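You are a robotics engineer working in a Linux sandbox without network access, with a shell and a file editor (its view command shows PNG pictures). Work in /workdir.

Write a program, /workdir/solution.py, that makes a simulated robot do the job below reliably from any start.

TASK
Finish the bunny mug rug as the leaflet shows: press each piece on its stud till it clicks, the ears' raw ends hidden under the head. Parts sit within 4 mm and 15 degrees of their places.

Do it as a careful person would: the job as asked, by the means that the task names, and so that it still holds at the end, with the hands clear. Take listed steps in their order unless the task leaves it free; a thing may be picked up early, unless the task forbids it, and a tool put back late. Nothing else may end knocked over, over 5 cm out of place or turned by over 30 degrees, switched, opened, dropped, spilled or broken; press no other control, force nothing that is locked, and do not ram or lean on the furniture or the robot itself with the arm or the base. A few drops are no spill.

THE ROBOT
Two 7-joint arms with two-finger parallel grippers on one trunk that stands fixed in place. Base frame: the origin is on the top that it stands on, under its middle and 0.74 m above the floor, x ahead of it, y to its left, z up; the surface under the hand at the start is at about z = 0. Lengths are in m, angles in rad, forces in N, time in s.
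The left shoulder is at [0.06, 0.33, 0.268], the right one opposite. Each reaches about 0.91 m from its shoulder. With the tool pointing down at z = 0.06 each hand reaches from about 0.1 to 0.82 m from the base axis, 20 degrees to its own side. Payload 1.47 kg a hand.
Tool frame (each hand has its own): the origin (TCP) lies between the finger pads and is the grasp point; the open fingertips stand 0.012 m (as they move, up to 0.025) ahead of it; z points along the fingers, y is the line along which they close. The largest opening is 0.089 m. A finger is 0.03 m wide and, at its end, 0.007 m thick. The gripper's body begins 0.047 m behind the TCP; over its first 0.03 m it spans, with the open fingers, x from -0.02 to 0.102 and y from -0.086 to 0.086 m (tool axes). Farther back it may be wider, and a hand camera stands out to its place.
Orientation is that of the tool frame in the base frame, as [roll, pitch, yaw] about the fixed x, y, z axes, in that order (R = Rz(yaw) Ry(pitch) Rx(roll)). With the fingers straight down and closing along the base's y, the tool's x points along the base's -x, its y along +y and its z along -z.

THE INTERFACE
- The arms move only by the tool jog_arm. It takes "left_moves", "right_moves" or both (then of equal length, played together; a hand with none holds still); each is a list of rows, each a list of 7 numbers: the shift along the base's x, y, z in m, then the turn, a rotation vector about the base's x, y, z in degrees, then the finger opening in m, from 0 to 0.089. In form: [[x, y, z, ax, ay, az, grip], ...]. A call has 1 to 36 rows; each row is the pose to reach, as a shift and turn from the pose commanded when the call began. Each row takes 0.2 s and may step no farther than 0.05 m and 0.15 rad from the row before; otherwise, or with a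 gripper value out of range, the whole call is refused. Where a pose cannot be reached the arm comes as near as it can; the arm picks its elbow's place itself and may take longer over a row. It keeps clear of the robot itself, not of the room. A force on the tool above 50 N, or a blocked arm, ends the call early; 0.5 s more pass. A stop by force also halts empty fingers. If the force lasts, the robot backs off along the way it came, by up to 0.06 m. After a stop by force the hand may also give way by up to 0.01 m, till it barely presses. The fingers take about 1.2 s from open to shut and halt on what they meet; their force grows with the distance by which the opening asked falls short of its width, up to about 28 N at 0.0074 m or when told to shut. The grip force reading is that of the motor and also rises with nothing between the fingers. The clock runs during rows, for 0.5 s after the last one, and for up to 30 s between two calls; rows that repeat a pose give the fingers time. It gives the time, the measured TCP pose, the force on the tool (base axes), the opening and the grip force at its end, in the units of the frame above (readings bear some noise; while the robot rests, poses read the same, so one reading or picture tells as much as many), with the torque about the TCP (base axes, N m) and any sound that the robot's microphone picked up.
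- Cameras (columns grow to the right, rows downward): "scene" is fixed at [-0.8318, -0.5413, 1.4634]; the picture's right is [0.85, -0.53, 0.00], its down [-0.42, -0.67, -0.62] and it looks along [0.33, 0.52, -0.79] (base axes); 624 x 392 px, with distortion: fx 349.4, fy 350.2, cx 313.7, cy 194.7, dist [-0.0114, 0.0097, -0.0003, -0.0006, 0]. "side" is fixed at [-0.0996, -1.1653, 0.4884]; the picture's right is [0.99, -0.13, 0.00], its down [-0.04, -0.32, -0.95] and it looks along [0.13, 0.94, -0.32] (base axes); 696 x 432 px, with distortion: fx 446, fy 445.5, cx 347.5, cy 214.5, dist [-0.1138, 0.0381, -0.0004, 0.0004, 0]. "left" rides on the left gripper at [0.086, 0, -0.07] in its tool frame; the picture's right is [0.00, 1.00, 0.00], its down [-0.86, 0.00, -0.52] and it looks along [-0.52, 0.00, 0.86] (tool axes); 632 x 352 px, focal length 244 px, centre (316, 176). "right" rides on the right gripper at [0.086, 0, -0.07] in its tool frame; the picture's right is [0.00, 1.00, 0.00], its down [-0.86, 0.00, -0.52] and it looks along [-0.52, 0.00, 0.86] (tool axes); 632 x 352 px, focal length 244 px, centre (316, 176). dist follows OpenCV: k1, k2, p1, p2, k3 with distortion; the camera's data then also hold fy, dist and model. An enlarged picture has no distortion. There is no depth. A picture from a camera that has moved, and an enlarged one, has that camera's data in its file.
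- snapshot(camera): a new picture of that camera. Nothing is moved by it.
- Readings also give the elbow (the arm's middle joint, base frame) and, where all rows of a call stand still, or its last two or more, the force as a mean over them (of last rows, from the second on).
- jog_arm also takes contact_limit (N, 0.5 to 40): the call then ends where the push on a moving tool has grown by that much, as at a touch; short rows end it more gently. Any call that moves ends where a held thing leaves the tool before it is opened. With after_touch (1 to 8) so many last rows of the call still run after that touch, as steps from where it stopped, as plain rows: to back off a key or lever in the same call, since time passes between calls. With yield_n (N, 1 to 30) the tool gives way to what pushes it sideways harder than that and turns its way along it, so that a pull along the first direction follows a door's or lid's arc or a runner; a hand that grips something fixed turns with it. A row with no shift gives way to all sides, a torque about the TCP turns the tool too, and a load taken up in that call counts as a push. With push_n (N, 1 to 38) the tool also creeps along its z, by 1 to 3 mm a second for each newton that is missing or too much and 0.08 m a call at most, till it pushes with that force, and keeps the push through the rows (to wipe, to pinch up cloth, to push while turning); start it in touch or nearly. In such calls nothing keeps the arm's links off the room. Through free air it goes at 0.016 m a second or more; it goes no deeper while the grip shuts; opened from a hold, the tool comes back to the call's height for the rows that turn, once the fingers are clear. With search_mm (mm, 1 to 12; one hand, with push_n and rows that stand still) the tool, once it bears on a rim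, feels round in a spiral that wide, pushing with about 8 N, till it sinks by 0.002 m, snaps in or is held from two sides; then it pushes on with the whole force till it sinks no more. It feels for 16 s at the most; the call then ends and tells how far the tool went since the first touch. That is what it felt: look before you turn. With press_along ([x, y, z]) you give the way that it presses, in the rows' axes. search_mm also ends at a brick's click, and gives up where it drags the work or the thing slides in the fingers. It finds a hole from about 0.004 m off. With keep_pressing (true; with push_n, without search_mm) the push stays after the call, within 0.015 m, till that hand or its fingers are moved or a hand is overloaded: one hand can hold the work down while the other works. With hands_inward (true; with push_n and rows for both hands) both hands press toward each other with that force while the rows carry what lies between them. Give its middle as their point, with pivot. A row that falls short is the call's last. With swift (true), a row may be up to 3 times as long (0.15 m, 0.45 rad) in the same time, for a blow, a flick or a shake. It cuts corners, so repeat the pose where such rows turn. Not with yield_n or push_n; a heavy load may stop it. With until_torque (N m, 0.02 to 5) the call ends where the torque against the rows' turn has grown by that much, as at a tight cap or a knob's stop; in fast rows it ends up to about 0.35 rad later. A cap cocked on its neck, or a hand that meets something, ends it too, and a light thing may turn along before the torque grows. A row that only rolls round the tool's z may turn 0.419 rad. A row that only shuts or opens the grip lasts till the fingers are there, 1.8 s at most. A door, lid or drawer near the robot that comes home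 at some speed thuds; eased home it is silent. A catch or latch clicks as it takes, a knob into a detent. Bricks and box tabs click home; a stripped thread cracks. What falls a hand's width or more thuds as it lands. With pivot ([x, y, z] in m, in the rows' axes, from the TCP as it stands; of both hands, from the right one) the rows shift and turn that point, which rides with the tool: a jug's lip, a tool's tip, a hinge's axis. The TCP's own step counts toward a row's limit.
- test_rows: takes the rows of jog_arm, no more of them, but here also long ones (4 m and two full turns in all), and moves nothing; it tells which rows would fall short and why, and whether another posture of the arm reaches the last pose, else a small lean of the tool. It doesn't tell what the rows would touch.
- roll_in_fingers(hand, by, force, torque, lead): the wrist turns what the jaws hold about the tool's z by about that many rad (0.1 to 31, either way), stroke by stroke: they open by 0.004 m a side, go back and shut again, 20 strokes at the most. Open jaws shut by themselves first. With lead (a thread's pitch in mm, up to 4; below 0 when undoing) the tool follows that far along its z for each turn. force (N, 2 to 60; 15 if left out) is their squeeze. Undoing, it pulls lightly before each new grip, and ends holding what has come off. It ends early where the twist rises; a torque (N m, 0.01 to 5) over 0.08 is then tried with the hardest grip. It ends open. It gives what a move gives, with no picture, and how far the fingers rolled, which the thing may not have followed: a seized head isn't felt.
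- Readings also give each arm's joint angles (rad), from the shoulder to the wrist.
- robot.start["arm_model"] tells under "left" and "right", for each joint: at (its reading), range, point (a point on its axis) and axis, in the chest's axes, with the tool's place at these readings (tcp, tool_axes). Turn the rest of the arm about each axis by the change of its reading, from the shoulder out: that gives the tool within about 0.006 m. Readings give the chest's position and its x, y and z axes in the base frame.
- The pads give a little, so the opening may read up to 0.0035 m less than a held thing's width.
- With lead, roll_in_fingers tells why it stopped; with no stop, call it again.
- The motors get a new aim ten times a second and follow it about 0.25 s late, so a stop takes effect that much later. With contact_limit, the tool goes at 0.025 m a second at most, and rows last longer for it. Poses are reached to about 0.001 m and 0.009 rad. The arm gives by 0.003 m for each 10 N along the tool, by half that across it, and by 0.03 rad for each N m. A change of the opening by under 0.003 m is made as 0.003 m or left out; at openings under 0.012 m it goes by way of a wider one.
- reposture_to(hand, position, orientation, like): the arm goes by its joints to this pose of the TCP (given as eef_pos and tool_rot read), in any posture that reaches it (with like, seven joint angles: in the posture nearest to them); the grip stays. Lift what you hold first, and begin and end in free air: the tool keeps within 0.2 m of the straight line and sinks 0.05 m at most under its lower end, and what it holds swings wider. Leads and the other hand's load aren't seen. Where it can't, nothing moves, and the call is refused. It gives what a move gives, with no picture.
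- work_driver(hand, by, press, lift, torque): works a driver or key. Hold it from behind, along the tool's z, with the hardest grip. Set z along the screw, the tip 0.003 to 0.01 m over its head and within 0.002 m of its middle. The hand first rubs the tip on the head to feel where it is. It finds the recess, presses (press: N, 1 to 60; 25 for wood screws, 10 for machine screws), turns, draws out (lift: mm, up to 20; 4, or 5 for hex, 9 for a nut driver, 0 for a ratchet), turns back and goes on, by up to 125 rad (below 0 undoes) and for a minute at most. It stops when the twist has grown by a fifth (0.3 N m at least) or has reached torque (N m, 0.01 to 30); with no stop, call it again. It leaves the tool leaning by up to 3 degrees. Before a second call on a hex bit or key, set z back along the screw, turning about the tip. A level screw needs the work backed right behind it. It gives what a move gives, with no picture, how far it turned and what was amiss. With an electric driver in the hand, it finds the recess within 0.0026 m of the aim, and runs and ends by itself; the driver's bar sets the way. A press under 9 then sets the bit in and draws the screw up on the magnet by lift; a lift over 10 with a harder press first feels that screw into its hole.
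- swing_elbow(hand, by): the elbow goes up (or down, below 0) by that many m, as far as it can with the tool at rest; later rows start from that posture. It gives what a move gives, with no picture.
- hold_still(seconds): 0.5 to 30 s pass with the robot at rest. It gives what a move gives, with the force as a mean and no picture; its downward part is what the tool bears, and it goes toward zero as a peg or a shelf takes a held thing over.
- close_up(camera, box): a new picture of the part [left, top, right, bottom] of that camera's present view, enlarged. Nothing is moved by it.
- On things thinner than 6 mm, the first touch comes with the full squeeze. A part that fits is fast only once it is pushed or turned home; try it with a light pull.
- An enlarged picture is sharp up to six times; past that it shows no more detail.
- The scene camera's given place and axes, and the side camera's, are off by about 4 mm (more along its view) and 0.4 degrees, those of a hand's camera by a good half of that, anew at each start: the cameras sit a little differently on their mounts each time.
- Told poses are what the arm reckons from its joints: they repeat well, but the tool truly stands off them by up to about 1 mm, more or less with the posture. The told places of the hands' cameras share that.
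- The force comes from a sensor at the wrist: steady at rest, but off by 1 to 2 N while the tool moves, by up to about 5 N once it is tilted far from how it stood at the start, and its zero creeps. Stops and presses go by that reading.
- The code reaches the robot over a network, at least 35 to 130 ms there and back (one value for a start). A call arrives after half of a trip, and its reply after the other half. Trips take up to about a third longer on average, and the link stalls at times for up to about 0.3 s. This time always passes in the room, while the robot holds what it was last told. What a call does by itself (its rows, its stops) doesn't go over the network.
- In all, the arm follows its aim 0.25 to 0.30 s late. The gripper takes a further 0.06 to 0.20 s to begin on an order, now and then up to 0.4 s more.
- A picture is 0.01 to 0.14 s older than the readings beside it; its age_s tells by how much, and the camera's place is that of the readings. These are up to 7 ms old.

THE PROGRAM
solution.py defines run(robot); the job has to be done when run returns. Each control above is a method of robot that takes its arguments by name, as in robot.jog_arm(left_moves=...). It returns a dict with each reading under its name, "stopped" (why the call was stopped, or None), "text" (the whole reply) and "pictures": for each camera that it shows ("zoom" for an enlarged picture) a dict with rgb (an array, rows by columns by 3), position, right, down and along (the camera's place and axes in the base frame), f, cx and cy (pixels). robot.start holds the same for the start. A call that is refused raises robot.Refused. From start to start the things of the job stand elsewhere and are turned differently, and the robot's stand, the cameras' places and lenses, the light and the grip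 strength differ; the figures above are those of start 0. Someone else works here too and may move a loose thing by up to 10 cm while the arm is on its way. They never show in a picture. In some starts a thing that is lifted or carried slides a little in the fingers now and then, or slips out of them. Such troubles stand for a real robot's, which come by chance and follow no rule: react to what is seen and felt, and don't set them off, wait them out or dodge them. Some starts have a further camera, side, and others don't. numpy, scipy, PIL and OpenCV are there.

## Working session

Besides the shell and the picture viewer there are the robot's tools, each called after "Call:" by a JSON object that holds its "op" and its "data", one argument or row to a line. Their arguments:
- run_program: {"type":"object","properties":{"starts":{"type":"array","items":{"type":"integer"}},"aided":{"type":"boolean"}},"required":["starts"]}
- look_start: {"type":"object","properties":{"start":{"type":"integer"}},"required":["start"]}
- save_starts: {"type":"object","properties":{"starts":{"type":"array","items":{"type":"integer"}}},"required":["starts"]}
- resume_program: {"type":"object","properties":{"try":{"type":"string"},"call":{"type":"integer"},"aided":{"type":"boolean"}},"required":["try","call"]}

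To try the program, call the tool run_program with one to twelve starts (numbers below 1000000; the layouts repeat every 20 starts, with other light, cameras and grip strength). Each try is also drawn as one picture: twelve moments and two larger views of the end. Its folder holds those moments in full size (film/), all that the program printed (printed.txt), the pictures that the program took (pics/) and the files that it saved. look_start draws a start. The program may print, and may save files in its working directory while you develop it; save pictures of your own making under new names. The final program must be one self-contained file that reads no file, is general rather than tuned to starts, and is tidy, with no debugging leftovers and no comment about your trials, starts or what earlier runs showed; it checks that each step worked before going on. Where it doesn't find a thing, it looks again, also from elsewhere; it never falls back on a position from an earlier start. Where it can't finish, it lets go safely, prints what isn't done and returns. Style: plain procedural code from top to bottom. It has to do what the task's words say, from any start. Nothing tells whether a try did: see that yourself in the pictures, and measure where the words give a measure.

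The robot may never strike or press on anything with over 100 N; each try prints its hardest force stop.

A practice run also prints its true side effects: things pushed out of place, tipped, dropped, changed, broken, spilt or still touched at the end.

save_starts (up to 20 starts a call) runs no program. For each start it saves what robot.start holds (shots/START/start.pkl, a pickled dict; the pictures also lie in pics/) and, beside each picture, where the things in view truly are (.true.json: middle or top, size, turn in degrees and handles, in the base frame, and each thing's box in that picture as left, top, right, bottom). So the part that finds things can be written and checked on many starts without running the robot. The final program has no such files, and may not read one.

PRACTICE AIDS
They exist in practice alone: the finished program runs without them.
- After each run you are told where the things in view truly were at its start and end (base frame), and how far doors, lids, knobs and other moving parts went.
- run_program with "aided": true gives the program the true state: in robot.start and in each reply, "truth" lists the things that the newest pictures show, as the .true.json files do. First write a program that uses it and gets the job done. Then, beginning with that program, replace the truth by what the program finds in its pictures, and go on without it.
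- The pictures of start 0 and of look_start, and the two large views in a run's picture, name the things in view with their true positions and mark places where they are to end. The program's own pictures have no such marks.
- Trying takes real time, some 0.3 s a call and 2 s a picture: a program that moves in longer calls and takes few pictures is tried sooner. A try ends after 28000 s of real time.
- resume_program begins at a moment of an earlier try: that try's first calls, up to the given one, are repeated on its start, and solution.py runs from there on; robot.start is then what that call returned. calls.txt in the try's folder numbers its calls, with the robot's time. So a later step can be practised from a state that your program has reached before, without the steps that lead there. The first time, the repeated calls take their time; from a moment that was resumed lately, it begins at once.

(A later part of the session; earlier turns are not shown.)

```bash
cd /workdir; cat mk.sh; wc -l src/*.py; ls; ls dev; cat src/head0.py src/motion.py
```

```text
#!/bin/bash
cd /workdir; cat src/head0.py src/motion.py src/shapes.py src/vision.py src/find.py src/plan.py src/work.py $1 > solution.py
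  237 src/find.py
   29 src/head0.py
  148 src/motion.py
  150 src/plan.py
   67 src/shapes.py
  158 src/vision.py
  300 src/work.py
 1089 total
dev
lg
mk.sh
odd
pics
runs
shots
solution.py
src
src_old1
src_old2
src_old3
src_old4
start0
cal0.py
col.py
collect1.py
drift.py
droptail.py
ed.py
exp_core.py
exp_full.py
exp_lib.py
exp_press1.py
exp_press2.py
exp_reach.py
exp_reach2.py
fix0r.npy
geo.py
lay.py
leaf.png
lib0.py
load.py
model0.py
motion_old.py
near.txt
refine.py
refine2.py
replay.py
sets.py
show.py
surveys.py
t1.py
t2.py
t20.py
t21.py
t22.py
t23.py
t24.py
t25.py
t3.py
t30.py
t31.py
t32.py
t33.pkl
t33.py
t33b.py
t34.py
t4.py
t5.py
t6.py
t7.py
t8.py
tail.py
tail_drop.py
tex_bow.npy
tex_carrot.npy
tex_ear.npy
tex_head.npy
tex_paw.npy
truth.py
under.py
v.png
v2.png
vis.py
"""Finishes the bunny mug rug in the leaflet's order.

The hand cameras find the rug and the loose pieces by their colours and outlines. Each piece is taken up, lined up over
its stud by sight, let down, looked at again, and pressed with the fingertips till it clicks. A piece that lies
awkwardly or slides in the fingers is first laid on free mat; one that isn't where it was is searched for anew.
"""
from contextlib import suppress
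from itertools import product

import cv2
import numpy as np
from scipy.optimize import least_squares
from scipy.spatial.transform import Rotation

SIDE = {"left": 1, "right": -1}
WIDEST = 0.089                                          # the fingers' largest opening
SQUEEZE = 0.010                                         # how far under a piece's width they shut
CRUISE, HOVER, CARRY = 0.11, 0.09, 0.075                # the TCP's height for long moves, for looking and for carrying
FIRM_PUSH = 33                                          # N
TOO_HEAVY = 0.9                                         # N; no piece weighs as much, the rug does
TRIES = 15                                              # goes at one step
EASY_POSTURE = [0.0, -0.3, 0.0, 2.0, 0.0, 1.4, 0.0]
MAT_TOP = 0.003
FIELD = np.array([0.06, -0.76]), np.array([0.62, 1.42])  # corner and size of the part of the table that is searched
CELL = 0.0015
CAMERA_AT = np.array([0.086, 0.0, -0.07])               # a hand's camera in its tool frame
CAMERA_AXES = np.array([[0, 1, 0], [-0.8567, 0, -0.5158], [-0.5158, 0, 0.8567]]).T


# ---------------------------------------------------------------- moving the arms

def wrap(angle):
    return (angle + np.pi) % (2 * np.pi) - np.pi


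def heading(angle):
    return np.array([np.cos(angle), np.sin(angle), 0.0])


def at_height(point, z):
    return np.array([point[0], point[1], z])


def upright(yaw, lean=0.0):
    """Fingers down, the hand camera looking along yaw; lean turns its view toward the vertical."""
    return Rotation.from_euler("yz", [lean + np.pi, yaw]).as_matrix()


def yaw_and_lean(axes):
    yaw = np.arctan2(-axes[0, 1], axes[1, 1])
    return yaw, np.arctan2(-axes[:, 2] @ heading(yaw), -axes[2, 2])


def tool(job, hand):
    reading = job["reading"]
    return np.array(reading[hand + "_eef_pos"]), Rotation.from_euler("xyz", reading[hand + "_tool_rot"]).as_matrix()


def joint(job, hand, index):
    return job["reading"][hand + "_joint angles"][index]


def posture(job, hand, position, yaw):
    """The distance and bearing of a tool pose from the arm's foot, and the turn of the wrist that it takes."""
    offset = position[:2] - job["foot"][hand]
    bearing = np.arctan2(offset[1], offset[0])
    return np.hypot(*offset), bearing, wrap(yaw - bearing - np.pi)


def tip_reach(opening):
    """How far the fingertips stand ahead of the TCP."""
    return np.sqrt(0.055 ** 2 - (opening / 2 - 0.009) ** 2) - 0.0297


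def shift_to(job, hand, position, axes):
    here, now = tool(job, hand)
    return np.append(position - here, Rotation.from_matrix(axes @ now.T).as_rotvec(degrees=True))


def call(job, control, **arguments):
    """Works one of the robot's controls, keeps its readings and counts the clicks that are heard."""
    reply = getattr(job["robot"], control)(**arguments)
    job["reading"] = {**job["reading"], **reply}
    job["clicks"] += any("heard" in line and "snap" in line for line in reply["text"].splitlines())
    return reply


def jog(job, hand, shifts, **options):
    """Plays shifts as rows; tells why it was stopped, if it was."""
    rows = [[*map(float, shift), job["grip"][hand]] for shift in shifts]
    stopped = call(job, "jog_arm", **{hand + "_moves": rows}, **options)["stopped"]
    if job["hold"] and "left the tool" in (stopped or ""):
        job["upset"].add(job["hold"]["piece"]["kind"])
        released(job, hand)
    return stopped


def set_grip(job, hand, opening):
    job["grip"][hand] = float(np.clip(opening, 0.0, WIDEST))
    jog(job, hand, np.zeros((3, 6)))


def path(job, hand, stops, step):
    """Poses on straight lines from the hand through the stops, the wrist turning the way that its last joint allows."""
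    here, now = tool(job, hand)
    yaw, lean = yaw_and_lean(now)
    turned = posture(job, hand, here, yaw)[1] + np.pi + SIDE[hand] * joint(job, hand, 6)
    start = np.array([*here, turned + wrap(yaw - turned), lean, *Rotation.from_matrix(now @ upright(yaw, lean).T).as_rotvec()])
    poses = []
    for point, axes in stops:
        yaw, lean = yaw_and_lean(axes)
        _, bearing, wrist = posture(job, hand, point, yaw)
        turn = wrap(yaw - start[3])
        end = np.array([*point, start[3] + turn if abs(turn) < 0.1 else bearing + wrist + np.pi, lean, 0, 0, 0])
        change = end - start
        count = max(np.linalg.norm(change[:3]) / step, (np.linalg.norm(change[3:5]) + np.linalg.norm(change[5:])) / 0.13, 1)
        poses += [(between[:3], Rotation.from_rotvec(between[5:]).as_matrix() @ upright(*between[3:5]))
                  for between in np.linspace(start, end, int(np.ceil(count)) + 1)[1:]]
        start = end
    return poses + poses[-1:]


def move(job, hand, *stops, step=0.035, **options):
    """Goes straight from stop to stop; tells whether the hand got to the last."""
    poses = path(job, hand, stops, step)
    for first in range(0, len(poses), 36):
        part = poses[first:first + 36]
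        stopped = jog(job, hand, [shift_to(job, hand, *pose) for pose in part], **options)
        short = shift_to(job, hand, *part[-1])
        if stopped or np.linalg.norm(short[:3]) > 0.004 or np.linalg.norm(short[3:]) > 2:
            return False
    return True


def raise_elbow(job, hand, needs_must):
    """The elbow sinks or the shoulder twists as the hand moves about, and the arm then runs out of travel."""
    if abs(joint(job, hand, 2)) > 0.35:
        with suppress(job["robot"].Refused):
            call(job, "swing_elbow", hand=hand, by=0.3)
    if abs(joint(job, hand, 2)) > 1.2 and (needs_must or not job["hold"]):
        here, now = tool(job, hand)
        spot, axes = np.append(job["foot"][hand] + [0.3, 0], 0.3), upright(np.pi)
        move(job, hand, (at_height(here, spot[2]), now), (spot, axes))
        with suppress(job["robot"].Refused):
            call(job, "reposture_to", hand=hand, position=spot.tolist(), like=EASY_POSTURE,
                 orientation=Rotation.from_matrix(axes).as_euler("xyz").tolist())


def travel(job, hand, position, axes, height=CRUISE):
    """A long move by way of the lane between the arms' feet and the leaflet, where the hand has room to turn."""
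    for again in (False, True):
        here, now = tool(job, hand)
        enter, leave = (np.array([np.clip(x, 0.30, job["leaflet"] - 0.11), y, max(z, height)])
                        for x, y, z in (here, position))
        move(job, hand, (at_height(here, enter[2]), now), (enter, now), (leave, axes))
        raise_elbow(job, hand, again)
        if move(job, hand, (at_height(position, leave[2]), axes), (position, axes)):
            return True
    return False


def park(job, hand):
    """Swings an arm out to its own side, clear of the work and of the other arm."""
    spot = np.append(job["foot"][hand], 0.25) + 0.42 * heading(SIDE[hand] * 1.5)
    if np.linalg.norm(tool(job, hand)[0] - spot) > 0.03:
        travel(job, hand, np.array([0.3, SIDE[hand] * 0.58, 0.25]), upright(np.pi + SIDE[hand] * 0.8))
        move(job, hand, (spot, upright(np.pi + SIDE[hand] * 1.5)))


def call_up(job, hand):
    """Makes this the working arm: parks the other and brings this one to the lane."""
    park(job, "left" if hand == "right" else "right")
    job["hand"] = hand
    if abs(tool(job, hand)[0][1]) > 0.7:
        move(job, hand, (np.array([0.3, SIDE[hand] * 0.58, 0.25]), upright(np.pi + SIDE[hand] * 0.8)))
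```

```bash
cd /workdir; cat src/shapes.py src/vision.py
```

```text
# ---------------------------------------------------------------- what the things look like
# Drawings are in mm, x toward the top of the leaflet's pictures and y toward their left.

def mirrored(half):
    """A whole outline from its left half, given from top to bottom."""
    half = np.array(half, float)
    return np.vstack([half, half[::-1] * [1, -1]])


def oval(x, y, length, width=None, power=2.0):
    turn = np.linspace(0, 2 * np.pi, 48, endpoint=False)
    unit = np.stack([np.cos(turn), np.sin(turn)], 1)
    return [x, y] + np.sign(unit) * np.abs(unit) ** (2 / power) * [length / 2, (width or length) / 2]


def box(x0, x1, y0, y1):
    return np.array([(x1, y0), (x1, y1), (x0, y1), (x0, y0)], float)


# An edge's profile is a list of (height, inset); a mark is (colour, height, outline).
PADDED = [(0.0, 0.7), (2.0, 0.0), (8.4, 0.0), (10.4, 0.9)]
DOMED = [(0.0, 0.4), (1.0, 0.0), (7.5, 0.0), (8.9, 1.1), (10.2, 3.0)]
SHAPES = {
    "ear": dict(colour="pink", border=3, fill="floral", profile=PADDED, socket=-49.0, outline=mirrored(
        [(60.3, 0.75), (51.6, 6.8), (43, 10.4), (33.7, 13.8), (17.6, 17.3), (8.9, 18.7), (-7.2, 19.5), (-16.5, 19.1), (-33.8, 17.8),
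         (-51.2, 14.6), (-60.2, 12.5)]),
        marks=[("white", 10.4, mirrored([(-51.85, 0.01), (-53.85, 3.35), (-51.85, 6.7), (-53.85, 10.1), (-51.85, 13.4), (-59.5, 11.9)]))]),
    "head": dict(colour="cream", soft=True, profile=PADDED, socket=0.0, outline=oval(0, 0, 59.2, 89.2, 2.3),
                 marks=[("blush", 10.4, oval(-9.0, y, 12)) for y in (-26.7, 26.7)]
                 + [("steel", 10.9, oval(x, y, 11.2)) for x, y in ((7.85, 18.85), (7.85, -18.85), (-7.05, 0))]),
    "paw": dict(colour="cream", soft=True, profile=PADDED, socket=0.0, outline=oval(0, 0, 33.7, 29.8, 2.22),
                marks=[("pink", 10.4, oval(-4.1, 0, 12))] + [("pink", 10.4, oval(x, y, 5.55)) for x, y in ((8.95, 0), (5.15, 8.03), (5.15, -8.03))]),
    "carrot": dict(colour="orange", soft=True, profile=PADDED, socket=4.5, outline=mirrored(
        [(36.4, 1.9), (34.0, 7.3), (26.7, 11.7), (17.0, 12.5), (5.2, 11.5), (-10.2, 9.2), (-26.8, 4.9), (-35.9, 1.2)]),
        marks=[("green", 10.4, mirrored([(35.6, 1.9), (33.6, 6.6), (26.7, 11.0), (20.6, 11.2), (17.4, 7.85), (21.2, 3.9), (17.4, 0.01)]))]),
    "bow": dict(colour="blue", symmetry=2, profile=[(0.0, 1.4), (1.9, 0.0), (8.0, 0.0), (10.0, 0.7)], socket=0.0, outline=mirrored(
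        [(7.8, 0.01), (10.5, 10.5), (11.5, 16.5), (10.9, 19.8), (8.1, 22.8), (5.0, 23.7), (-5.0, 23.7), (-8.1, 22.8), (-10.9, 19.8),
         (-11.5, 16.5), (-10.5, 10.5), (-7.8, 0.01)]),
        marks=[("navy", 10.0, oval(0, 0, 15, 10.1, 8))]),
    "eye": dict(colour="black", gloss=0.12, symmetry=12, profile=DOMED, socket=0.0, outline=oval(0, 0, 13.5), marks=[]),
    "nose": dict(colour="red", gloss=0.028, symmetry=12, profile=DOMED, socket=0.0, outline=oval(0, 0, 15.35), marks=[]),
    "rug": dict(colour="pink", border=8, profile=[(0, 0), (5, 0), (6.1, 0.4)], socket=0.0, outline=box(-100, 100, -135, 135),
                marks=[("tan", 6.1, box(-91.4, 91.4, -35, 126.4)), ("cream", 16.4, oval(-31.8, 61.9, 38))]
                + [("steel", 6.5, oval(x, y, 11.6)) for x, y in ((4.1, 82.8), (4.1, 41), (34.9, -11.9), (-75.6, 107.7), (-75.6, 16.1), (-75.6, 61.9))]
                + [("steel", 17.4, oval(-27.8, 61.9, 11.6))]),
}
# A colour is its three tones, then how far its hues and its brightness may stray.
COLOURS = dict(mat=(-0.54, -0.03, 1.34, 0.2, 0.2), table=(0.03, -0.07, 1.53, 0.1, 0.15), pink=(0.42, 0.09, 1.47, 0.16, 0.12), blush=(0.26, -0.04, 1.53, 0.07, 0.12),
               cream=(0.07, -0.15, 1.56, 0.07, 0.1), white=(0.01, -0.02, 1.58, 0.1, 0.1), steel=(0.02, -0.04, 1.52, 0.09, 0.15),
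               tan=(0.21, -0.39, 1.47, 0.1, 0.12), floral=(0.18, -0.35, 1.37, 0.25, 0.12), orange=(0.62, -0.75, 1.41, 0.2, 0.15),
               green=(-0.42, -0.58, 1.37, 0.2, 0.15), blue=(-0.19, 0.19, 1.48, 0.12, 0.12), navy=(-0.31, 0.38, 1.38, 0.15, 0.12),
               red=(0.7, 0.18, 1.42, 0.2, 0.15), black=(0.01, -0.02, 1.16, 0.15, 0.12))

# The leaflet's steps. A stud is given on the drawing of what bears it. The fingers take a piece at grip, turned by turn or half a
# turn more, their tips lift above its underside. To spare its neighbours they set it down with its socket's end tipped by dip and
# their tips at least floor above the seat. They press it at press from its socket, spread that far.
STEP = dict(on="rug", grip=(0, 0), turn=0.0, lift=0.0025, dip=0.0, floor=0.0005, press=0.0, spread=0.0)
STEPS = [dict(STEP, name="left ear", kind="ear", stud=(4.1, 82.8, 6.1), grip=(6, 0), lift=0.004, dip=0.14, press=2.0),
         dict(STEP, name="right ear", kind="ear", stud=(4.1, 41.0, 6.1), grip=(6, 0), lift=0.004, dip=0.14, press=2.0),
         dict(STEP, name="head", kind="head", stud=(-27.8, 61.9, 17.0), turn=np.pi / 2, spread=0.03),
         dict(STEP, name="nose", kind="nose", on="head", stud=(-7.05, 0, 10.4), grip=(-7, 0), press=-5.0),
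         dict(STEP, name="left eye", kind="eye", on="head", stud=(7.85, 18.85, 10.4), grip=(0, 7), turn=np.pi / 2),
         dict(STEP, name="right eye", kind="eye", on="head", stud=(7.85, -18.85, 10.4), grip=(0, -7), turn=np.pi / 2),
         dict(STEP, name="left paw", kind="paw", stud=(-75.6, 107.7, 6.1), grip=(-3, 0)),
         dict(STEP, name="right paw", kind="paw", stud=(-75.6, 16.1, 6.1), grip=(-3, 0)),
         dict(STEP, name="carrot", kind="carrot", stud=(34.9, -11.9, 6.1), grip=(12, 0)),
         dict(STEP, name="bow", kind="bow", stud=(-75.6, 61.9, 6.1), grip=(-3, 0), lift=0.006, floor=0.0115, press=-4.0)]
# ---------------------------------------------------------------- seeing

def tones(rgb):
    """Two measures of hue that shade doesn't change, and a weak one of brightness."""
    red, green, blue = np.moveaxis(np.log(np.asarray(rgb, np.float32) + 8), -1, 0)
    return np.stack([red - green, blue - green, 0.1 * (red + green + blue)], -1)


def prepared(picture):
    axes = Rotation.from_matrix(np.array([picture["right"], picture["down"], picture["along"]]).T).as_matrix()
    return dict(tones=tones(cv2.GaussianBlur(picture["rgb"].astype(np.float32), (0, 0), 0.7)), eye=np.array(picture["position"]), axes=axes,
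                f=picture["f"], centre=np.array([picture["cx"], picture["cy"]]) - 0.5)


def remounted(view, mount):
    """The view with its camera shifted and turned on its mount."""
    return dict(view, eye=view["eye"] + view["axes"] @ mount[:3], axes=view["axes"] @ Rotation.from_rotvec(mount[3:]).as_matrix())


def project(view, points):
    local = (points - view["eye"]) @ view["axes"]
    return view["centre"] + view["f"] * local[..., :2] / np.maximum(local[..., 2:], 1e-3)


def sample(image, pixels):
    """The image at these pixels, NaN outside it."""
    pixels = pixels.astype(np.float32)
    return cv2.remap(image, pixels[..., 0], pixels[..., 1], cv2.INTER_LINEAR, borderValue=(np.nan,) * 3)


def look(job, hand, aim=None, span=None):
    """A view from a hand's camera; given an aim, an enlargement that is span high there."""
    if aim is None:
        reply = call(job, "snapshot", camera=hand)
    else:
        here, axes = tool(job, hand)
        lens = job["robot"].start["pictures"][hand]
        whole = np.array(lens["rgb"].shape[1::-1])
        local = ((aim - here) @ axes - CAMERA_AT) @ CAMERA_AXES
        size = whole / np.clip(whole[1] / lens["f"] * local[2] / span, 1, 6)
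        corner = np.clip(whole / 2 + lens["f"] * local[:2] / local[2] - size / 2, 0, whole - size)
        reply = call(job, "close_up", camera=hand, box=[int(value) for value in (*corner, *(corner + size))])
    view = remounted(prepared(reply["pictures"][hand if aim is None else "zoom"]), job["mount"].get(hand, np.zeros(6)))
    return dict(view, hidden=finger_mask(view, *tool(job, hand), job["reading"][hand + "_width"]))


def finger_mask(view, here, axes, opening):
    mask = np.zeros(view["tones"].shape[:2], np.float32)
    for side in (-1, 1):
        finger = np.array([(x, side * (opening / 2 + out), tip_reach(opening) - back)
                           for x in (-0.016, 0.016) for out, back in ((0, 0), (0.008, 0), (0, 0.055), (0.04, 0.075))])
        cv2.fillConvexPoly(mask, cv2.convexHull(project(view, here + finger @ axes.T).astype(np.int32)), 1)
    return mask


def rim(outline, spacing):
    """Evenly spaced points round an outline and their outward normals."""
    closed = np.vstack([outline, outline[:1]])
    length = np.append(0, np.cumsum(np.linalg.norm(np.diff(closed, axis=0), axis=1)))
    count = max(int(length[-1] / spacing), 24)
    along = (np.arange(count) + 0.5) * length[-1] / count
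    at = lambda s: np.stack([np.interp(s, length, closed[:, k], period=length[-1]) for k in (0, 1)], 1)
    tangent = at(along + 0.3) - at(along - 0.3)
    return at(along), tangent[:, ::-1] * [1, -1] / np.linalg.norm(tangent, axis=1)[:, None]


def placed(pose, points):
    """Points of a drawing (mm) in the base frame. A pose is x, y, z, yaw, pitch, roll and two stretches."""
    return pose[:3] + Rotation.from_euler("ZYX", pose[3:6]).apply(points * np.append(1 + pose[6:8], 1) / 1000)


def covered(view, things):
    """The view with what these things hide masked out."""
    mask = view["hidden"].copy()
    for kind, pose in things:
        body = np.vstack([np.pad(SHAPES[kind]["outline"], ((0, 0), (0, 1)), constant_values=z) for z in (0, 11)])
        cv2.fillConvexPoly(mask, cv2.convexHull(project(view, placed(pose, body)).astype(np.int32)), 1)
    return dict(view, hidden=mask)


def edges(shape, pose, eye):
    """The silhouette and the marks' rims as seen from the eye: points, outward normals, and which rim each is on."""
    spacing = 0.8 + np.ptp(shape["outline"], axis=0).min() / 100
    flat, normal = rim(shape["outline"], spacing)
    sight = Rotation.from_euler("ZYX", pose[3:6]).inv().apply(eye - pose[:3]) * 1000 - np.pad(flat, ((0, 0), (0, 1)))
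    height, inset = np.array(shape["profile"], float).T
    ring = np.argmin(inset + np.outer((sight[:, :2] * normal).sum(1) / sight[:, 2], height), axis=1)
    parts = [(np.column_stack([flat - normal * inset[ring, None], height[ring]]), normal)]
    for _, level, outline in shape["marks"]:
        flat, normal = rim(outline, spacing)
        parts.append((np.pad(flat, ((0, 0), (0, 1)), constant_values=level), normal))
    points, normals = (np.vstack(part) for part in zip(*parts))
    return points, np.pad(normals, ((0, 0), (0, 1))), np.repeat(np.arange(len(parts)), [len(part[0]) for part in parts])


def trace(view, shape, pose, reach):
    """Looks for each edge point within reach (mm) of where the pose puts it."""
    points, normals, rims = edges(shape, pose, view["eye"])
    world = placed(pose, points)
    pixels = project(view, world)
    tangent = project(view, placed(pose, points + np.cross([0, 0, 0.1], normals))) - pixels
    across = tangent[:, ::-1] * [-1, 1] / np.maximum(np.linalg.norm(tangent, axis=1), 1e-9)[:, None]
    per_mm = view["f"] / np.maximum((world - view["eye"]) @ view["axes"][:, 2], 0.02) / 1000
    step = np.maximum(per_mm * reach / 12, 0.25)
    offsets = np.arange(-12, 13)
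    half = np.maximum(per_mm * 0.2, 0.9)
    lines = lambda shift: pixels[:, None] + (np.outer(step, offsets) + shift[:, None])[..., None] * across[:, None]
    outside, inside, inner = (sample(view["tones"], lines(times * half)) for times in (1, -1, -2.2))
    strength = np.linalg.norm(outside - inside, axis=-1)
    clear = (sample(view["hidden"], lines(0 * half)) == 0).all(1)
    seen = clear & np.isfinite(strength).all(1) & np.isfinite(inner).all((1, 2))
    usual = np.array([COLOURS[colour][:3] for colour in [shape["colour"]] + [mark[0] for mark in shape["marks"]]])[rims, None]
    strength = np.nan_to_num(strength)
    score = np.nan_to_num(np.sqrt(strength) / (1 + (np.linalg.norm(inner - usual, axis=-1) / 0.25) ** 2))
    peaks = (strength >= np.roll(strength, 1, 1)) & (strength > np.roll(strength, -1, 1)) & (np.abs(offsets) < 12) & (strength > 0.04)
    best = np.argmax(score * peaks * np.exp(-(offsets / 14) ** 2), axis=1)
    rows = np.arange(len(best))
    found = seen & peaks[rows, best]
    before, peak, after = (strength[rows, np.clip(best + k, 0, 24)] for k in (-1, 0, 1))
    offset = (offsets[best] + 0.5 * (before - after) / np.minimum(before - 2 * peak + after, -1e-6)) * step
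    weight = np.clip(score[rows, best] / 0.4, 0, 1)
    return dict(points=points[found], pixels=(pixels + offset[:, None] * across)[found], across=(across / per_mm[:, None])[found],
                weight=weight[found], seen=seen.sum())


def misses(view, traced, pose):
    """How far (mm) the traced edge points lie outside the drawing."""
    return ((traced["pixels"] - project(view, placed(pose, traced["points"]))) * traced["across"]).sum(1)


def fit(views, shape, guess, doubt, reaches, mount_doubt=np.zeros(6)):
    """Lays a drawing on the edges in the views. doubt is the guess's error, 0 for what is known.

    Returns the pose, the share of the edges in sight that match, and the correction of the camera's mount."""
    start, spread = np.append(guess, np.zeros(6)), np.append(doubt, mount_doubt)
    free = spread > 0
    units = np.zeros(free.sum())

    def unpack(units):
        values = start.copy()
        values[free] += units * spread[free]
        return values[:8], values[8:]

    def errors(units, traces, soft):
        pose, mount = unpack(units)
        miss = np.concatenate([misses(remounted(view, mount), traced, pose) for view, traced in zip(views, traces)])
        weight = np.concatenate([traced["weight"] for traced in traces])
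        return np.append(weight * np.sign(miss) * np.sqrt(np.log1p((miss / soft) ** 2)) * soft / 0.5, units)

    for reach in reaches:
        pose, mount = unpack(units)
        traces = [trace(remounted(view, mount), shape, pose, reach) for view in views]
        units = least_squares(errors, units, args=(traces, reach / 3), max_nfev=12).x
    pose, mount = unpack(units)
    hits = sum((np.abs(misses(remounted(view, mount), traced, pose)) < 0.4) @ np.sqrt(traced["weight"]) for view, traced in zip(views, traces))
    return pose, hits / max(sum(traced["seen"] for traced in traces), 16), mount
```

```bash
cd /workdir; cat src/find.py src/plan.py
```

```text
# ---------------------------------------------------------------- finding things

def plan_view(views, frame, corner, size):
    """The tones in the plane of a pose, each cell from the view that stands nearest to it."""
    cells = np.stack(np.meshgrid(*(np.arange(count) for count in np.ceil(size / CELL)), indexing="ij"), -1)
    level = placed(frame, np.pad(1000 * (corner + CELL * cells).reshape(-1, 2), ((0, 0), (0, 1)))).reshape(*cells.shape[:2], 3)
    plan, nearest = np.full(level.shape, np.nan, np.float32), np.full(level.shape[:2], np.inf)
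    for view in views:
        pixels = project(view, level)
        mat = view["tones"][(view["tones"][..., 0] < -0.35) & (np.abs(view["tones"][..., 1]) < 0.25)]
        cast = np.median(mat, axis=0) - COLOURS["mat"][:3] if len(mat) > 20000 else 0.0
        distance = np.linalg.norm(level - view["eye"], axis=-1)
        better = (sample(cv2.dilate(view["hidden"], np.ones((13, 13))), pixels) == 0) & (distance < nearest)
        plan[better], nearest[better] = sample(view["tones"], pixels)[better] - cast, distance[better]
    return plan


def likeness(plan, colour):
    """How well each cell has that colour, from 0 to 1; a little for cells that are out of sight."""
    *usual, hue_spread, light_spread = COLOURS[colour]
    distance = np.linalg.norm((plan - usual) / [hue_spread, hue_spread, light_spread], axis=-1)
    return np.nan_to_num(np.exp(-0.5 * distance ** 2), nan=0.25).astype(np.float32)


def stencils(shape):
    """A drawing as a mask of cells for each of its colours; under None, the ground round it."""
    half = int((np.linalg.norm(shape["outline"], axis=1).max() + 8) / (1000 * CELL))

    def filled(outline):
        corners = np.round(16 * (4 * (outline[:, ::-1] / (1000 * CELL) + half) + 1.5)).astype(np.int32)
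        return cv2.fillPoly(np.zeros((8 * half + 4,) * 2, np.uint8), [corners], 1, shift=4)

    inside = filled(shape["outline"])
    depth = (cv2.distanceTransform(inside, cv2.DIST_L2, 5) - cv2.distanceTransform(1 - inside, cv2.DIST_L2, 5)) * 250 * CELL
    parts = {None: (depth < -3) & (depth > -7), shape["colour"]: (depth > 0) & (depth < shape.get("border", np.inf))}
    if "fill" in shape:
        parts[shape["fill"]] = depth > shape["border"]
    for colour, _, outline in shape["marks"]:
        mark = filled(outline) > 0
        parts = {other: part & ~mark for other, part in parts.items()}
        parts[colour] = parts.get(colour, False) | mark
    return {colour: cv2.resize(part.astype(np.float32), (2 * half + 1,) * 2, interpolation=cv2.INTER_AREA) for colour, part in parts.items()}


def candidates(plan, corner, kind, count):
    """The places (x, y, yaw) at which a drawing's colours match the plan view best, each with its score."""
    shape = SHAPES[kind]
    parts = stencils(shape)
    maps = {colour: likeness(plan, colour) for colour in parts if colour}
    maps[None] = np.max([likeness(plan, colour) for colour in {"mat", "table", "tan", "cream"} - {shape["colour"]}], axis=0)
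    maps[None] = np.maximum(maps[None], 0.3 * (1 - maps[shape["colour"]]))
    half = len(parts[None]) // 2
    best, best_yaw = np.zeros(plan.shape[:2]), np.zeros(plan.shape[:2])
    for yaw in np.linspace(0, 360, min(4 * (half // 2 + 3), 144) if shape["marks"] else 1, endpoint=False):
        score = np.ones(plan.shape[:2], np.float32)
        for colour, part in parts.items():
            turned = cv2.warpAffine(part, cv2.getRotationMatrix2D((half, half), yaw, 1), part.shape)
            score *= np.maximum(cv2.filter2D(maps[colour], -1, turned / turned.sum(), borderType=cv2.BORDER_CONSTANT), 0)
        best_yaw[score > best], best = yaw, np.maximum(best, score)
    found = []
    for _ in range(count):
        cell = np.unravel_index(np.argmax(best), best.shape)
        x, y, yaw = *(corner + CELL * np.array(cell)), np.radians(best_yaw[cell])
        found.append((best[cell] ** (1 / len(parts)), np.array([x, y, yaw])))
        covered = [np.round((outline_of(kind, flat_pose(x, y, 0, yaw)) - corner)[:, ::-1] / CELL).astype(np.int32)]
        cv2.polylines(cv2.fillPoly(best, covered, 0), covered, True, 0, 12)
    return found


def span_of(kind):
    return np.ptp(SHAPES[kind]["outline"], axis=0).max() / 1000 + 0.04


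def confirm(view, kind, guess, doubt):
    """The pose of a thing that is within a few mm of the guess, or None. doubt is for z, pitch, roll and the stretches."""
    doubt = np.array([0.003, 0.003, doubt[0], 0.06 * bool(SHAPES[kind]["marks"]), *doubt[1:]])
    pose, match, _ = max((fit([view], SHAPES[kind], guess, doubt, np.geomspace(reach, 0.6, count))
                          for reach, count in ((1.5, 3), (3, 4), (6, 5))), key=lambda result: result[1])
    return pose if match > 0.35 else None


def look_at(job, hand, kind, guess):
    return look(job, hand, guess[:3] + [0, 0, 0.008], span_of(kind))


def locate(view, kind, guess, doubt):
    """Searches for a piece round where it is thought to be; gives its pose, or None."""
    corner = np.full(2, -span_of(kind) / 2 - 0.01)
    (score, (x, y, yaw)), = candidates(plan_view([view], guess + 0.01 * np.eye(8)[2], corner, -2 * corner), corner, kind, 1)
    symmetry = SHAPES[kind].get("symmetry", 1)
    rough = np.array([*placed(guess, 1000 * np.array([x, y, 0])), guess[3] + wrap(yaw * symmetry) / symmetry, *guess[4:]])
    return confirm(view, kind, rough, doubt) if score > 0.25 else None


def outline_of(kind, pose):
    return placed(pose, np.pad(rim(SHAPES[kind]["outline"], 3)[0], ((0, 0), (0, 1))))[:, :2]


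def depth_in(outline, point):
    """How far a point lies inside an outline; below 0 outside it."""
    return cv2.pointPolygonTest((outline * 1000).astype(np.float32), (1000 * float(point[0]), 1000 * float(point[1])), True) / 1000


def top_of(kind, pose):
    return pose[2] + SHAPES[kind]["profile"][-1][0] / 1000


def flat_pose(x, y, z, yaw):
    return np.array([x, y, z, yaw, 0, 0, 0, 0], float)


def seat_on(base, step):
    """The pose that a step's piece is to have on a base with this pose."""
    return flat_pose(*placed(base, np.array(step["stud"]) - [SHAPES[step["kind"]]["socket"], 0, 0]), base[3])


def base_of(job, step):
    return job["rug"] if step["on"] == "rug" else seat(job, next(other for other in STEPS if other["kind"] == step["on"]))


def seat(job, step):
    return seat_on(base_of(job, step), step)


def assembly(job):
    return [("rug", job["rug"])] + [(step["kind"], seat(job, step)) for step in job["done"]]


def lying_on(job, kind):
    """The pieces that have been fitted after the thing of that kind."""
    things = assembly(job)
    return things[[other for other, _ in things].index(kind) + 1:]


def lying_at(job, x, y, yaw):
    """The pose of a loose piece that lies there on the table, the mat or the work."""
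    heights = [top_of(kind, pose) for kind, pose in assembly(job) if depth_in(outline_of(kind, pose), (x, y)) > 0]
    return flat_pose(x, y, max(heights + [MAT_TOP if depth_in(job["mat"], (x, y)) > 0 else 0.0]), yaw)


def twins(job, kind):
    """The fitted pieces of that kind, which a loose one could be mistaken for."""
    return [(other, pose) for other, pose in assembly(job) if other == kind]


def find_loose(job, views, plan, kind):
    """The likeliest poses of the loose pieces of one kind, by their colours in the plan and their edges in the views.

    A find counts for less off the mat, where such a piece is fitted, and where a closer look has shown none."""
    fitted, found = twins(job, kind), []
    views = [covered(view, fitted) for view in views]
    doubt = np.array([0.003, 0.003, 0.002, 0.08 * bool(SHAPES[kind]["marks"]), 0.08, 0.08, 0, 0])
    for score, place in candidates(plan, FIELD[0], kind, 8):
        rough, fits = lying_at(job, *place), []
        for view in sorted(views, key=lambda view: np.linalg.norm(view["eye"] - rough[:3]))[:2]:
            parallax = (view["eye"] - rough[:3])[:2] * (rough[2] - MAT_TOP) / view["eye"][2]
            fits.append(fit([view], SHAPES[kind], rough + np.pad(parallax, (0, 6)), doubt, (5, 2.5, 1.2, 0.8)))
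        pose, match, _ = max(fits, key=lambda result: result[1])
        letdowns = sum(other == kind and np.hypot(*(pose - spot)[:2]) < 0.015 for other, spot in fitted + job["mistaken"])
        belief = score + match + 3 * min(depth_in(job["mat"], pose) + 0.02, 0) - 0.3 * letdowns
        found.append((belief, lying_at(job, *pose[[0, 1, 3]])))
    found.sort(key=lambda option: -option[0])
    return [pose for _, pose in found[:sum(step["kind"] == kind for step in STEPS) - len(fitted)]]


def survey(job):
    """Looks the table over from above, from other places each time, and lists the mat, the rug and the loose pieces."""
    views, again = [], job["surveys"]
    job["surveys"] += 1
    for hand in sorted(SIDE, key=lambda hand: hand != job["hand"]):
        call_up(job, hand)
        job["grip"][hand] = WIDEST
        axes = upright(SIDE[hand] * (-1) ** again * np.pi / 2, 0.35)
        for y in SIDE[hand] * np.array([0.11, 0.33, 0.55]) - 0.05 + 0.05 * (again % 3 - 1) * bool(again):
            eye = np.array([0.36, y, 0.32]) + 0.03 * heading(yaw_and_lean(axes)[0])
            travel(job, hand, eye - axes @ CAMERA_AT, axes)
            views.append(look(job, hand, eye + 0.32 * axes @ CAMERA_AXES @ [0, -0.19, 1], 0.34))
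    corner, size = FIELD
    mat = cv2.morphologyEx((likeness(plan_view(views, flat_pose(0, 0, MAT_TOP, 0), corner, size), "mat") > 0.4).astype(np.uint8), cv2.MORPH_OPEN, np.ones((7, 7)))
    if mat.sum() * CELL ** 2 < 0.05:
        return
    job["mat"] = corner + CELL * cv2.boxPoints(cv2.minAreaRect(np.argwhere(mat).astype(np.float32)))
    job["leaflet"] = job["mat"][:, 0].max() + 0.01
    plan = plan_view(views, flat_pose(0, 0, 0.012, 0), corner, size)
    plan[int((job["leaflet"] + 0.03 - corner[0]) / CELL):] = np.nan
    (score, (x, y, yaw)), = candidates(plan, corner, "rug", 1)
    if score < 0.35:
        return
    job["rug"] = fit(views, SHAPES["rug"], flat_pose(x, y, MAT_TOP, yaw), np.array([0.005, 0.005, 0, 0.03, 0, 0, 0, 0]), (6, 4, 2))[0]
    kinds = sorted({step["kind"] for step in STEPS if step not in job["done"]})
    job["loose"] = [dict(kind=kind, pose=pose, found=pose) for kind in kinds for pose in find_loose(job, views, plan, kind)]
    job["known"] = True


def calibrate(job, hand):
    """Finds how a hand's camera sits on its mount, from four sides of the rug."""
    views, middle = [], at_height(job["rug"], 0.009)
    for yaw, lean in ((SIDE[hand] * np.pi / 2, 0.3), (np.pi, 0.0), (-SIDE[hand] * np.pi / 2, 0.3), (0.0, 0.0)):
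        axes = upright(yaw, lean)
        travel(job, hand, middle + [0, 0, 0.19] - (0.08 - 0.2 * lean) * heading(yaw) - axes @ CAMERA_AT, axes)
        views.append(covered(look(job, hand, middle, 0.24), lying_on(job, "rug")))
    rug, match, mount = fit(views, SHAPES["rug"], job["rug"], np.array([0.005, 0.005, 0.0002, 0.02, 0, 0, 0, 0]),
                            (6, 3, 1.5, 0.8, 0.8), np.repeat([0.003, 0.005], 3))
    if match > 0.45:
        job["rug"], job["mount"][hand] = rug, mount
    return hand in job["mount"]


def is_matt(view, kind, pose):
    """A button's dome shows highlights; its flat back doesn't."""
    face = np.vstack([SHAPES[kind]["outline"] * share for share in (0.25, 0.4, 0.55, 0.65, 0.72)])
    face = placed(pose, np.pad(face, ((0, 0), (0, 1)), constant_values=DOMED[-1][0]))
    return np.std(sample(view["tones"], project(view, face)[None])[..., 2]) / 0.3 < SHAPES[kind]["gloss"]


def dome_direction(job, hand, piece):
    """Looks at a button aslant and from straight above; gives the direction in which its dome points."""
    kind, pose, shape = piece["kind"], piece["pose"], SHAPES[piece["kind"]]
    view = look_at(job, hand, kind, pose)
    standing = confirm(view, kind, pose, (0.0003, 0, 0, 0, 0))
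    if standing is not None and is_matt(view, kind, standing):
        return np.array([0.0, 0.0, -1.0])
    axes = upright(yaw_and_lean(tool(job, hand)[1])[0], 0.35)
    travel(job, hand, pose[:3] + [0, 0, 0.19] - axes @ CAMERA_AT, axes)
    view = look_at(job, hand, kind, pose)
    radius, doubt = shape["outline"].max(), np.array([0.003, 0.003, 0, 0.3, 0, 0, 0, 0])
    section = mirrored([(height - DOMED[-1][0] / 2, radius - inset) for height, inset in DOMED[::-1]])
    toppled = dict(shape, outline=section, profile=[(radius, 0.0)])
    fits = [fit([view], drawing, flat_pose(*pose[:3], yaw), doubt, (5, 2.5, 1.2, 0.6)) + (drawing,)
            for drawing, count in ((shape, 1), (toppled, 12)) for yaw in np.arange(count) * 2 * np.pi / count]
    seen, _, _, drawing = max(fits, key=lambda result: result[1])
    if drawing is shape:
        return np.array([0.0, 0.0, 1.0])
    piece["pose"] = flat_pose(*seen[:3], 0.0)
    return heading(seen[3])


# ---------------------------------------------------------------- choosing grasps

def room_map(job, piece, height):
    """For each cell of the table, the distance to the nearest thing other than this piece that stands above that height."""
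    corner, size = FIELD
    free = np.ones(np.ceil(size / CELL).astype(int), np.uint8)
    for kind, pose in assembly(job) + [(other["kind"], other["pose"]) for other in job["loose"] if other is not piece]:
        if top_of(kind, pose) > height:
            cv2.fillPoly(free, [np.round((outline_of(kind, pose) - corner)[:, ::-1] / CELL).astype(np.int32)], 0)
    return cv2.distanceTransform(free, cv2.DIST_L2, 5) * CELL


def room_at(room, points):
    cells = np.clip(np.round((points[..., :2] - FIELD[0]) / CELL).astype(int), 0, np.array(room.shape) - 1)
    return room[cells[..., 0], cells[..., 1]]


def strain(job, hand, position, axes, opening):
    """Grows as a tool pose nears the limits of the arm, the robot's own posts or the leaflet; endless beyond them."""
    distance, _, wrist = posture(job, hand, position, yaw_and_lean(axes)[0])
    body = position + np.array([(x, side * y, -0.047) for side in (-1, 0, 1) for x, y in ((-0.02, 0.042 + opening / 2), (0.11, 0.04))]) @ axes.T
    margins = np.array([0.68 - distance, (2.7 - abs(wrist)) / 10,
                        np.hypot(*((position - 0.25 * axes[:, 2])[:2] - job["foot"][hand])) - 0.185,
                        min(np.hypot(*(body[:, :2] - post).T).min() for post in (*job["foot"].values(), (0, 0))) - 0.10,
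                        min(np.hypot(*(position[:2] - foot)) for other, foot in job["foot"].items() if other != hand) - 0.18,
                        job["leaflet"] - 0.012 - (body[:, 0] - 0.72 * body[:, 2]).max()])
    return np.exp(-margins / 0.03).sum() if margins.min() > 0 else np.inf


def grasp_at(hand, kind, pose, grip, turn, lift, lean=0.0):
    """The grasp of a piece at a point of its drawing; leaning fingers take it near their lower corner."""
    across = heading(turn + np.pi / 2)[:2]
    outline = rim(SHAPES[kind]["outline"], 1)[0] - grip
    between = outline[np.abs(outline @ heading(turn)[:2]) < 15] @ across
    width = np.ptp(between) / 1000
    point = placed(pose, np.append(grip + across * (between.max() + between.min()) / 2, 0))
    axes = upright(pose[3] + turn, lean)
    position = at_height(point, pose[2] + lift) - axes @ [-0.012 * np.sign(lean), 0, tip_reach(width - 0.003)]
    return dict(hand=hand, pose=pose, position=position, axes=axes, width=width, opening=width + 0.010,
                hover=at_height(position + (pose[:3] - point) / 2, pose[2] + HOVER))


def grasp_cost(job, grasp):
    hand, axes = grasp["hand"], grasp["axes"]
    turn = np.linalg.norm(shift_to(job, hand, grasp["position"], axes)[3:])
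    failures = sum(other["hand"] == hand and np.linalg.norm(other["position"] - grasp["position"]) < 0.02
                   and np.trace(other["axes"].T @ axes) > 2.95 for other in job["failed"])
    return (max(strain(job, hand, grasp[spot], axes, grasp["opening"]) for spot in ("position", "hover"))
            + 0.3 * (hand != job["hand"] or turn > 10) + 0.2 * (hand != job["hand"]) + 5 * failures)


def finger_room(room, grasp, between=False):
    """The room under the open fingertips, or under the space between them."""
    reach = grasp["opening"] / 2
    across = np.linspace(-reach, reach, 9) if between else (-reach - 0.007, -reach, reach, reach + 0.007)
    tips = np.array([(x, y, tip_reach(grasp["opening"])) for x in np.linspace(-0.015, 0.015, 7) for y in across])
    return room_at(room, grasp["position"] + tips @ grasp["axes"].T)


def fitting_grasp(job, step, pose, room):
    """The best grasp with which a piece can go straight onto its stud, if it lies flat and there is one."""
    kind, options = step["kind"], []
    if pose[2] != MAT_TOP or depth_in(job["mat"], pose) < 0.008 or room_at(room, outline_of(kind, pose)).min() == 0:
        return None
    symmetry = SHAPES[kind].get("symmetry", 1)
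    for hand, flip in product(SIDE, (0, np.pi)):
        end = grasp_at(hand, kind, seat(job, step), step["grip"], step["turn"] + flip, step["lift"])
        end_cost = strain(job, hand, end["position"], end["axes"], end["opening"]) + 0.25 * (kind == "ear" and flip > 0)
        for spin in np.arange(symmetry) * 2 * np.pi / symmetry:
            grasp = grasp_at(hand, kind, flat_pose(*pose[:2], MAT_TOP, pose[3] + spin), step["grip"], step["turn"] + flip, step["lift"])
            if min(finger_room(room, grasp).min(), finger_room(room, grasp, between=True).min()) > 0.002:
                options.append((grasp_cost(job, grasp) + end_cost, grasp))
    cost, grasp = min(options, key=lambda option: option[0], default=(np.inf, None))
    return dict(grasp, fits=True) if cost < 5 else None


def any_grasp(job, step, piece, room):
    """The best grasp for moving a piece to a handier place."""
    kind, pose, options = piece["kind"], flat_pose(*piece["pose"][:4]), []
    outline, turns = SHAPES[kind]["outline"], np.radians(np.arange(0, 360, 15))
    narrowest, reach = np.ptp(outline, axis=0).min() / 1000, max(outline[:, 0].max() - 11, 0) // 24
    holds = [((along, 0), turn, 0.018) for along in 24 * np.arange(-reach, reach + 1) for turn in turns]
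    holds += [(step["grip"], step["turn"] + flip, WIDEST) for flip in (0, np.pi)]
    holds = [(*hold, lean) for hold in holds for lean in (0.0, -0.26, -0.42, 0.35)]
    if narrowest < 0.02:
        holds += [(aside * heading(turn)[:2], turn, 0.018, 0.0) for aside in (-11, 11) for turn in turns]
    higher, tall = room_map(job, piece, pose[2] + 0.013), room_map(job, piece, 0.028)
    for (grip, turn, allowed, lean), hand in product(holds, SIDE):
        grasp = grasp_at(hand, kind, pose, grip, turn, 0.003, lean)
        excess = max(grasp["width"] - narrowest, 0)
        heel = np.array([(x, y, -0.047) for x in (0.07, 0.11) for y in (-0.04, 0, 0.04)]) @ grasp["axes"].T
        if excess < allowed and (lean >= 0 or room_at(tall, grasp["position"] + heel).min() > 0.02):
            crowding = (20 * np.maximum(1 - finger_room(room, grasp) / 0.004, 0).mean()
                        + 20 * (finger_room(room, grasp, between=True) < 0.001).mean()
                        + 25 * (finger_room(higher, grasp).min() < 0.001))
            cost = grasp_cost(job, grasp) + 60 * excess + 2 * abs(lean) + np.hypot(*grip) / 100 + crowding
            options.append((cost, dict(grasp, width=grasp["width"] - excess * (allowed < WIDEST), fits=False)))
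    cost, grasp = min(options, key=lambda option: option[0])
    return grasp if np.isfinite(cost) else None


def tipping_grasp(job, hand, piece, dome):
    """A grasp from which leaning the hand over turns a button's dome upward, or failing that, downward."""
    wanted = np.arctan2(-dome[1], -dome[0])
    options = []
    for turn in np.arange(12) * np.pi / 6 if dome[2] else (wanted, wanted + np.pi):
        grasp = grasp_at(hand, piece["kind"], flat_pose(*piece["pose"][:3], 0.0), -9 * heading(turn)[:2], turn, 0.003)
        options.append((grasp_cost(job, grasp) + 2 * (dome @ heading(turn) > 0), dict(grasp, fits=False)))
    return min(options, key=lambda option: option[0])[1]


def choose_grasp(job, step, piece):
    room = room_map(job, piece, piece["pose"][2] + 0.002)
    return fitting_grasp(job, step, piece["pose"], room) or any_grasp(job, step, piece, room)


def free_spot(job, step, piece, hand, tip):
    """A tool pose, leaning tip farther than now, that lays the held piece on free mat near by.

    If possible, the piece can be fitted from there."""
    here, now = tool(job, hand)
    pose, room = carried(job, hand), room_map(job, piece, MAT_TOP)
    yaw, lean = yaw_and_lean(now)
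    width = job["reading"][hand + "_width"]
    height = MAT_TOP + 0.0005 - (upright(yaw, lean + tip) @ [-0.015 * np.sign(lean + tip), 0, tip_reach(width)])[2]
    low, high = job["mat"].min(0) + 0.03, job["mat"].max(0) - 0.03
    spots = np.array(list(product(*(np.arange(low[k], high[k], 0.015) for k in (0, 1)))))
    options = []
    for turn in np.radians(np.arange(-150, 181, 30)):
        footprint = outline_of(piece["kind"], flat_pose(0, 0, 0, pose[3] + turn))
        if tip:
            footprint = np.vstack([footprint, np.outer([0.02, 0.04, 0.06, 0.08], heading(yaw + turn)[:2])])
        clearance = room_at(room, spots[:, None] + footprint).min(1)
        cost = np.hypot(*(spots - pose[:2]).T) + 0.02 * abs(turn) + 30 * np.maximum(0.025 - clearance, 0)
        options += [(cost[k], spots[k], turn) for k in np.flatnonzero(clearance > 0.008)]
    reachable = []
    for _, spot, turn in sorted(options, key=lambda option: option[0]):
        axes = upright(yaw + turn, lean + tip)
        position = at_height(np.append(spot, 0) - axes @ now.T @ (pose[:3] - here), height)
        awkward = tip and abs(posture(job, hand, position, yaw + turn)[2]) > 0.6
        if not awkward and strain(job, hand, position, axes, width + 0.012) < 0.8:
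            reachable.append((position, axes))
            grasp = fitting_grasp(job, step, flat_pose(*spot, MAT_TOP, pose[3] + turn), room)
            if grasp and grasp_cost(job, grasp) < 1.2:
                return position, axes
            if len(reachable) > 300:
                break
    return reachable[0] if reachable else (at_height(here, MAT_TOP + tip_reach(width)), now)
```

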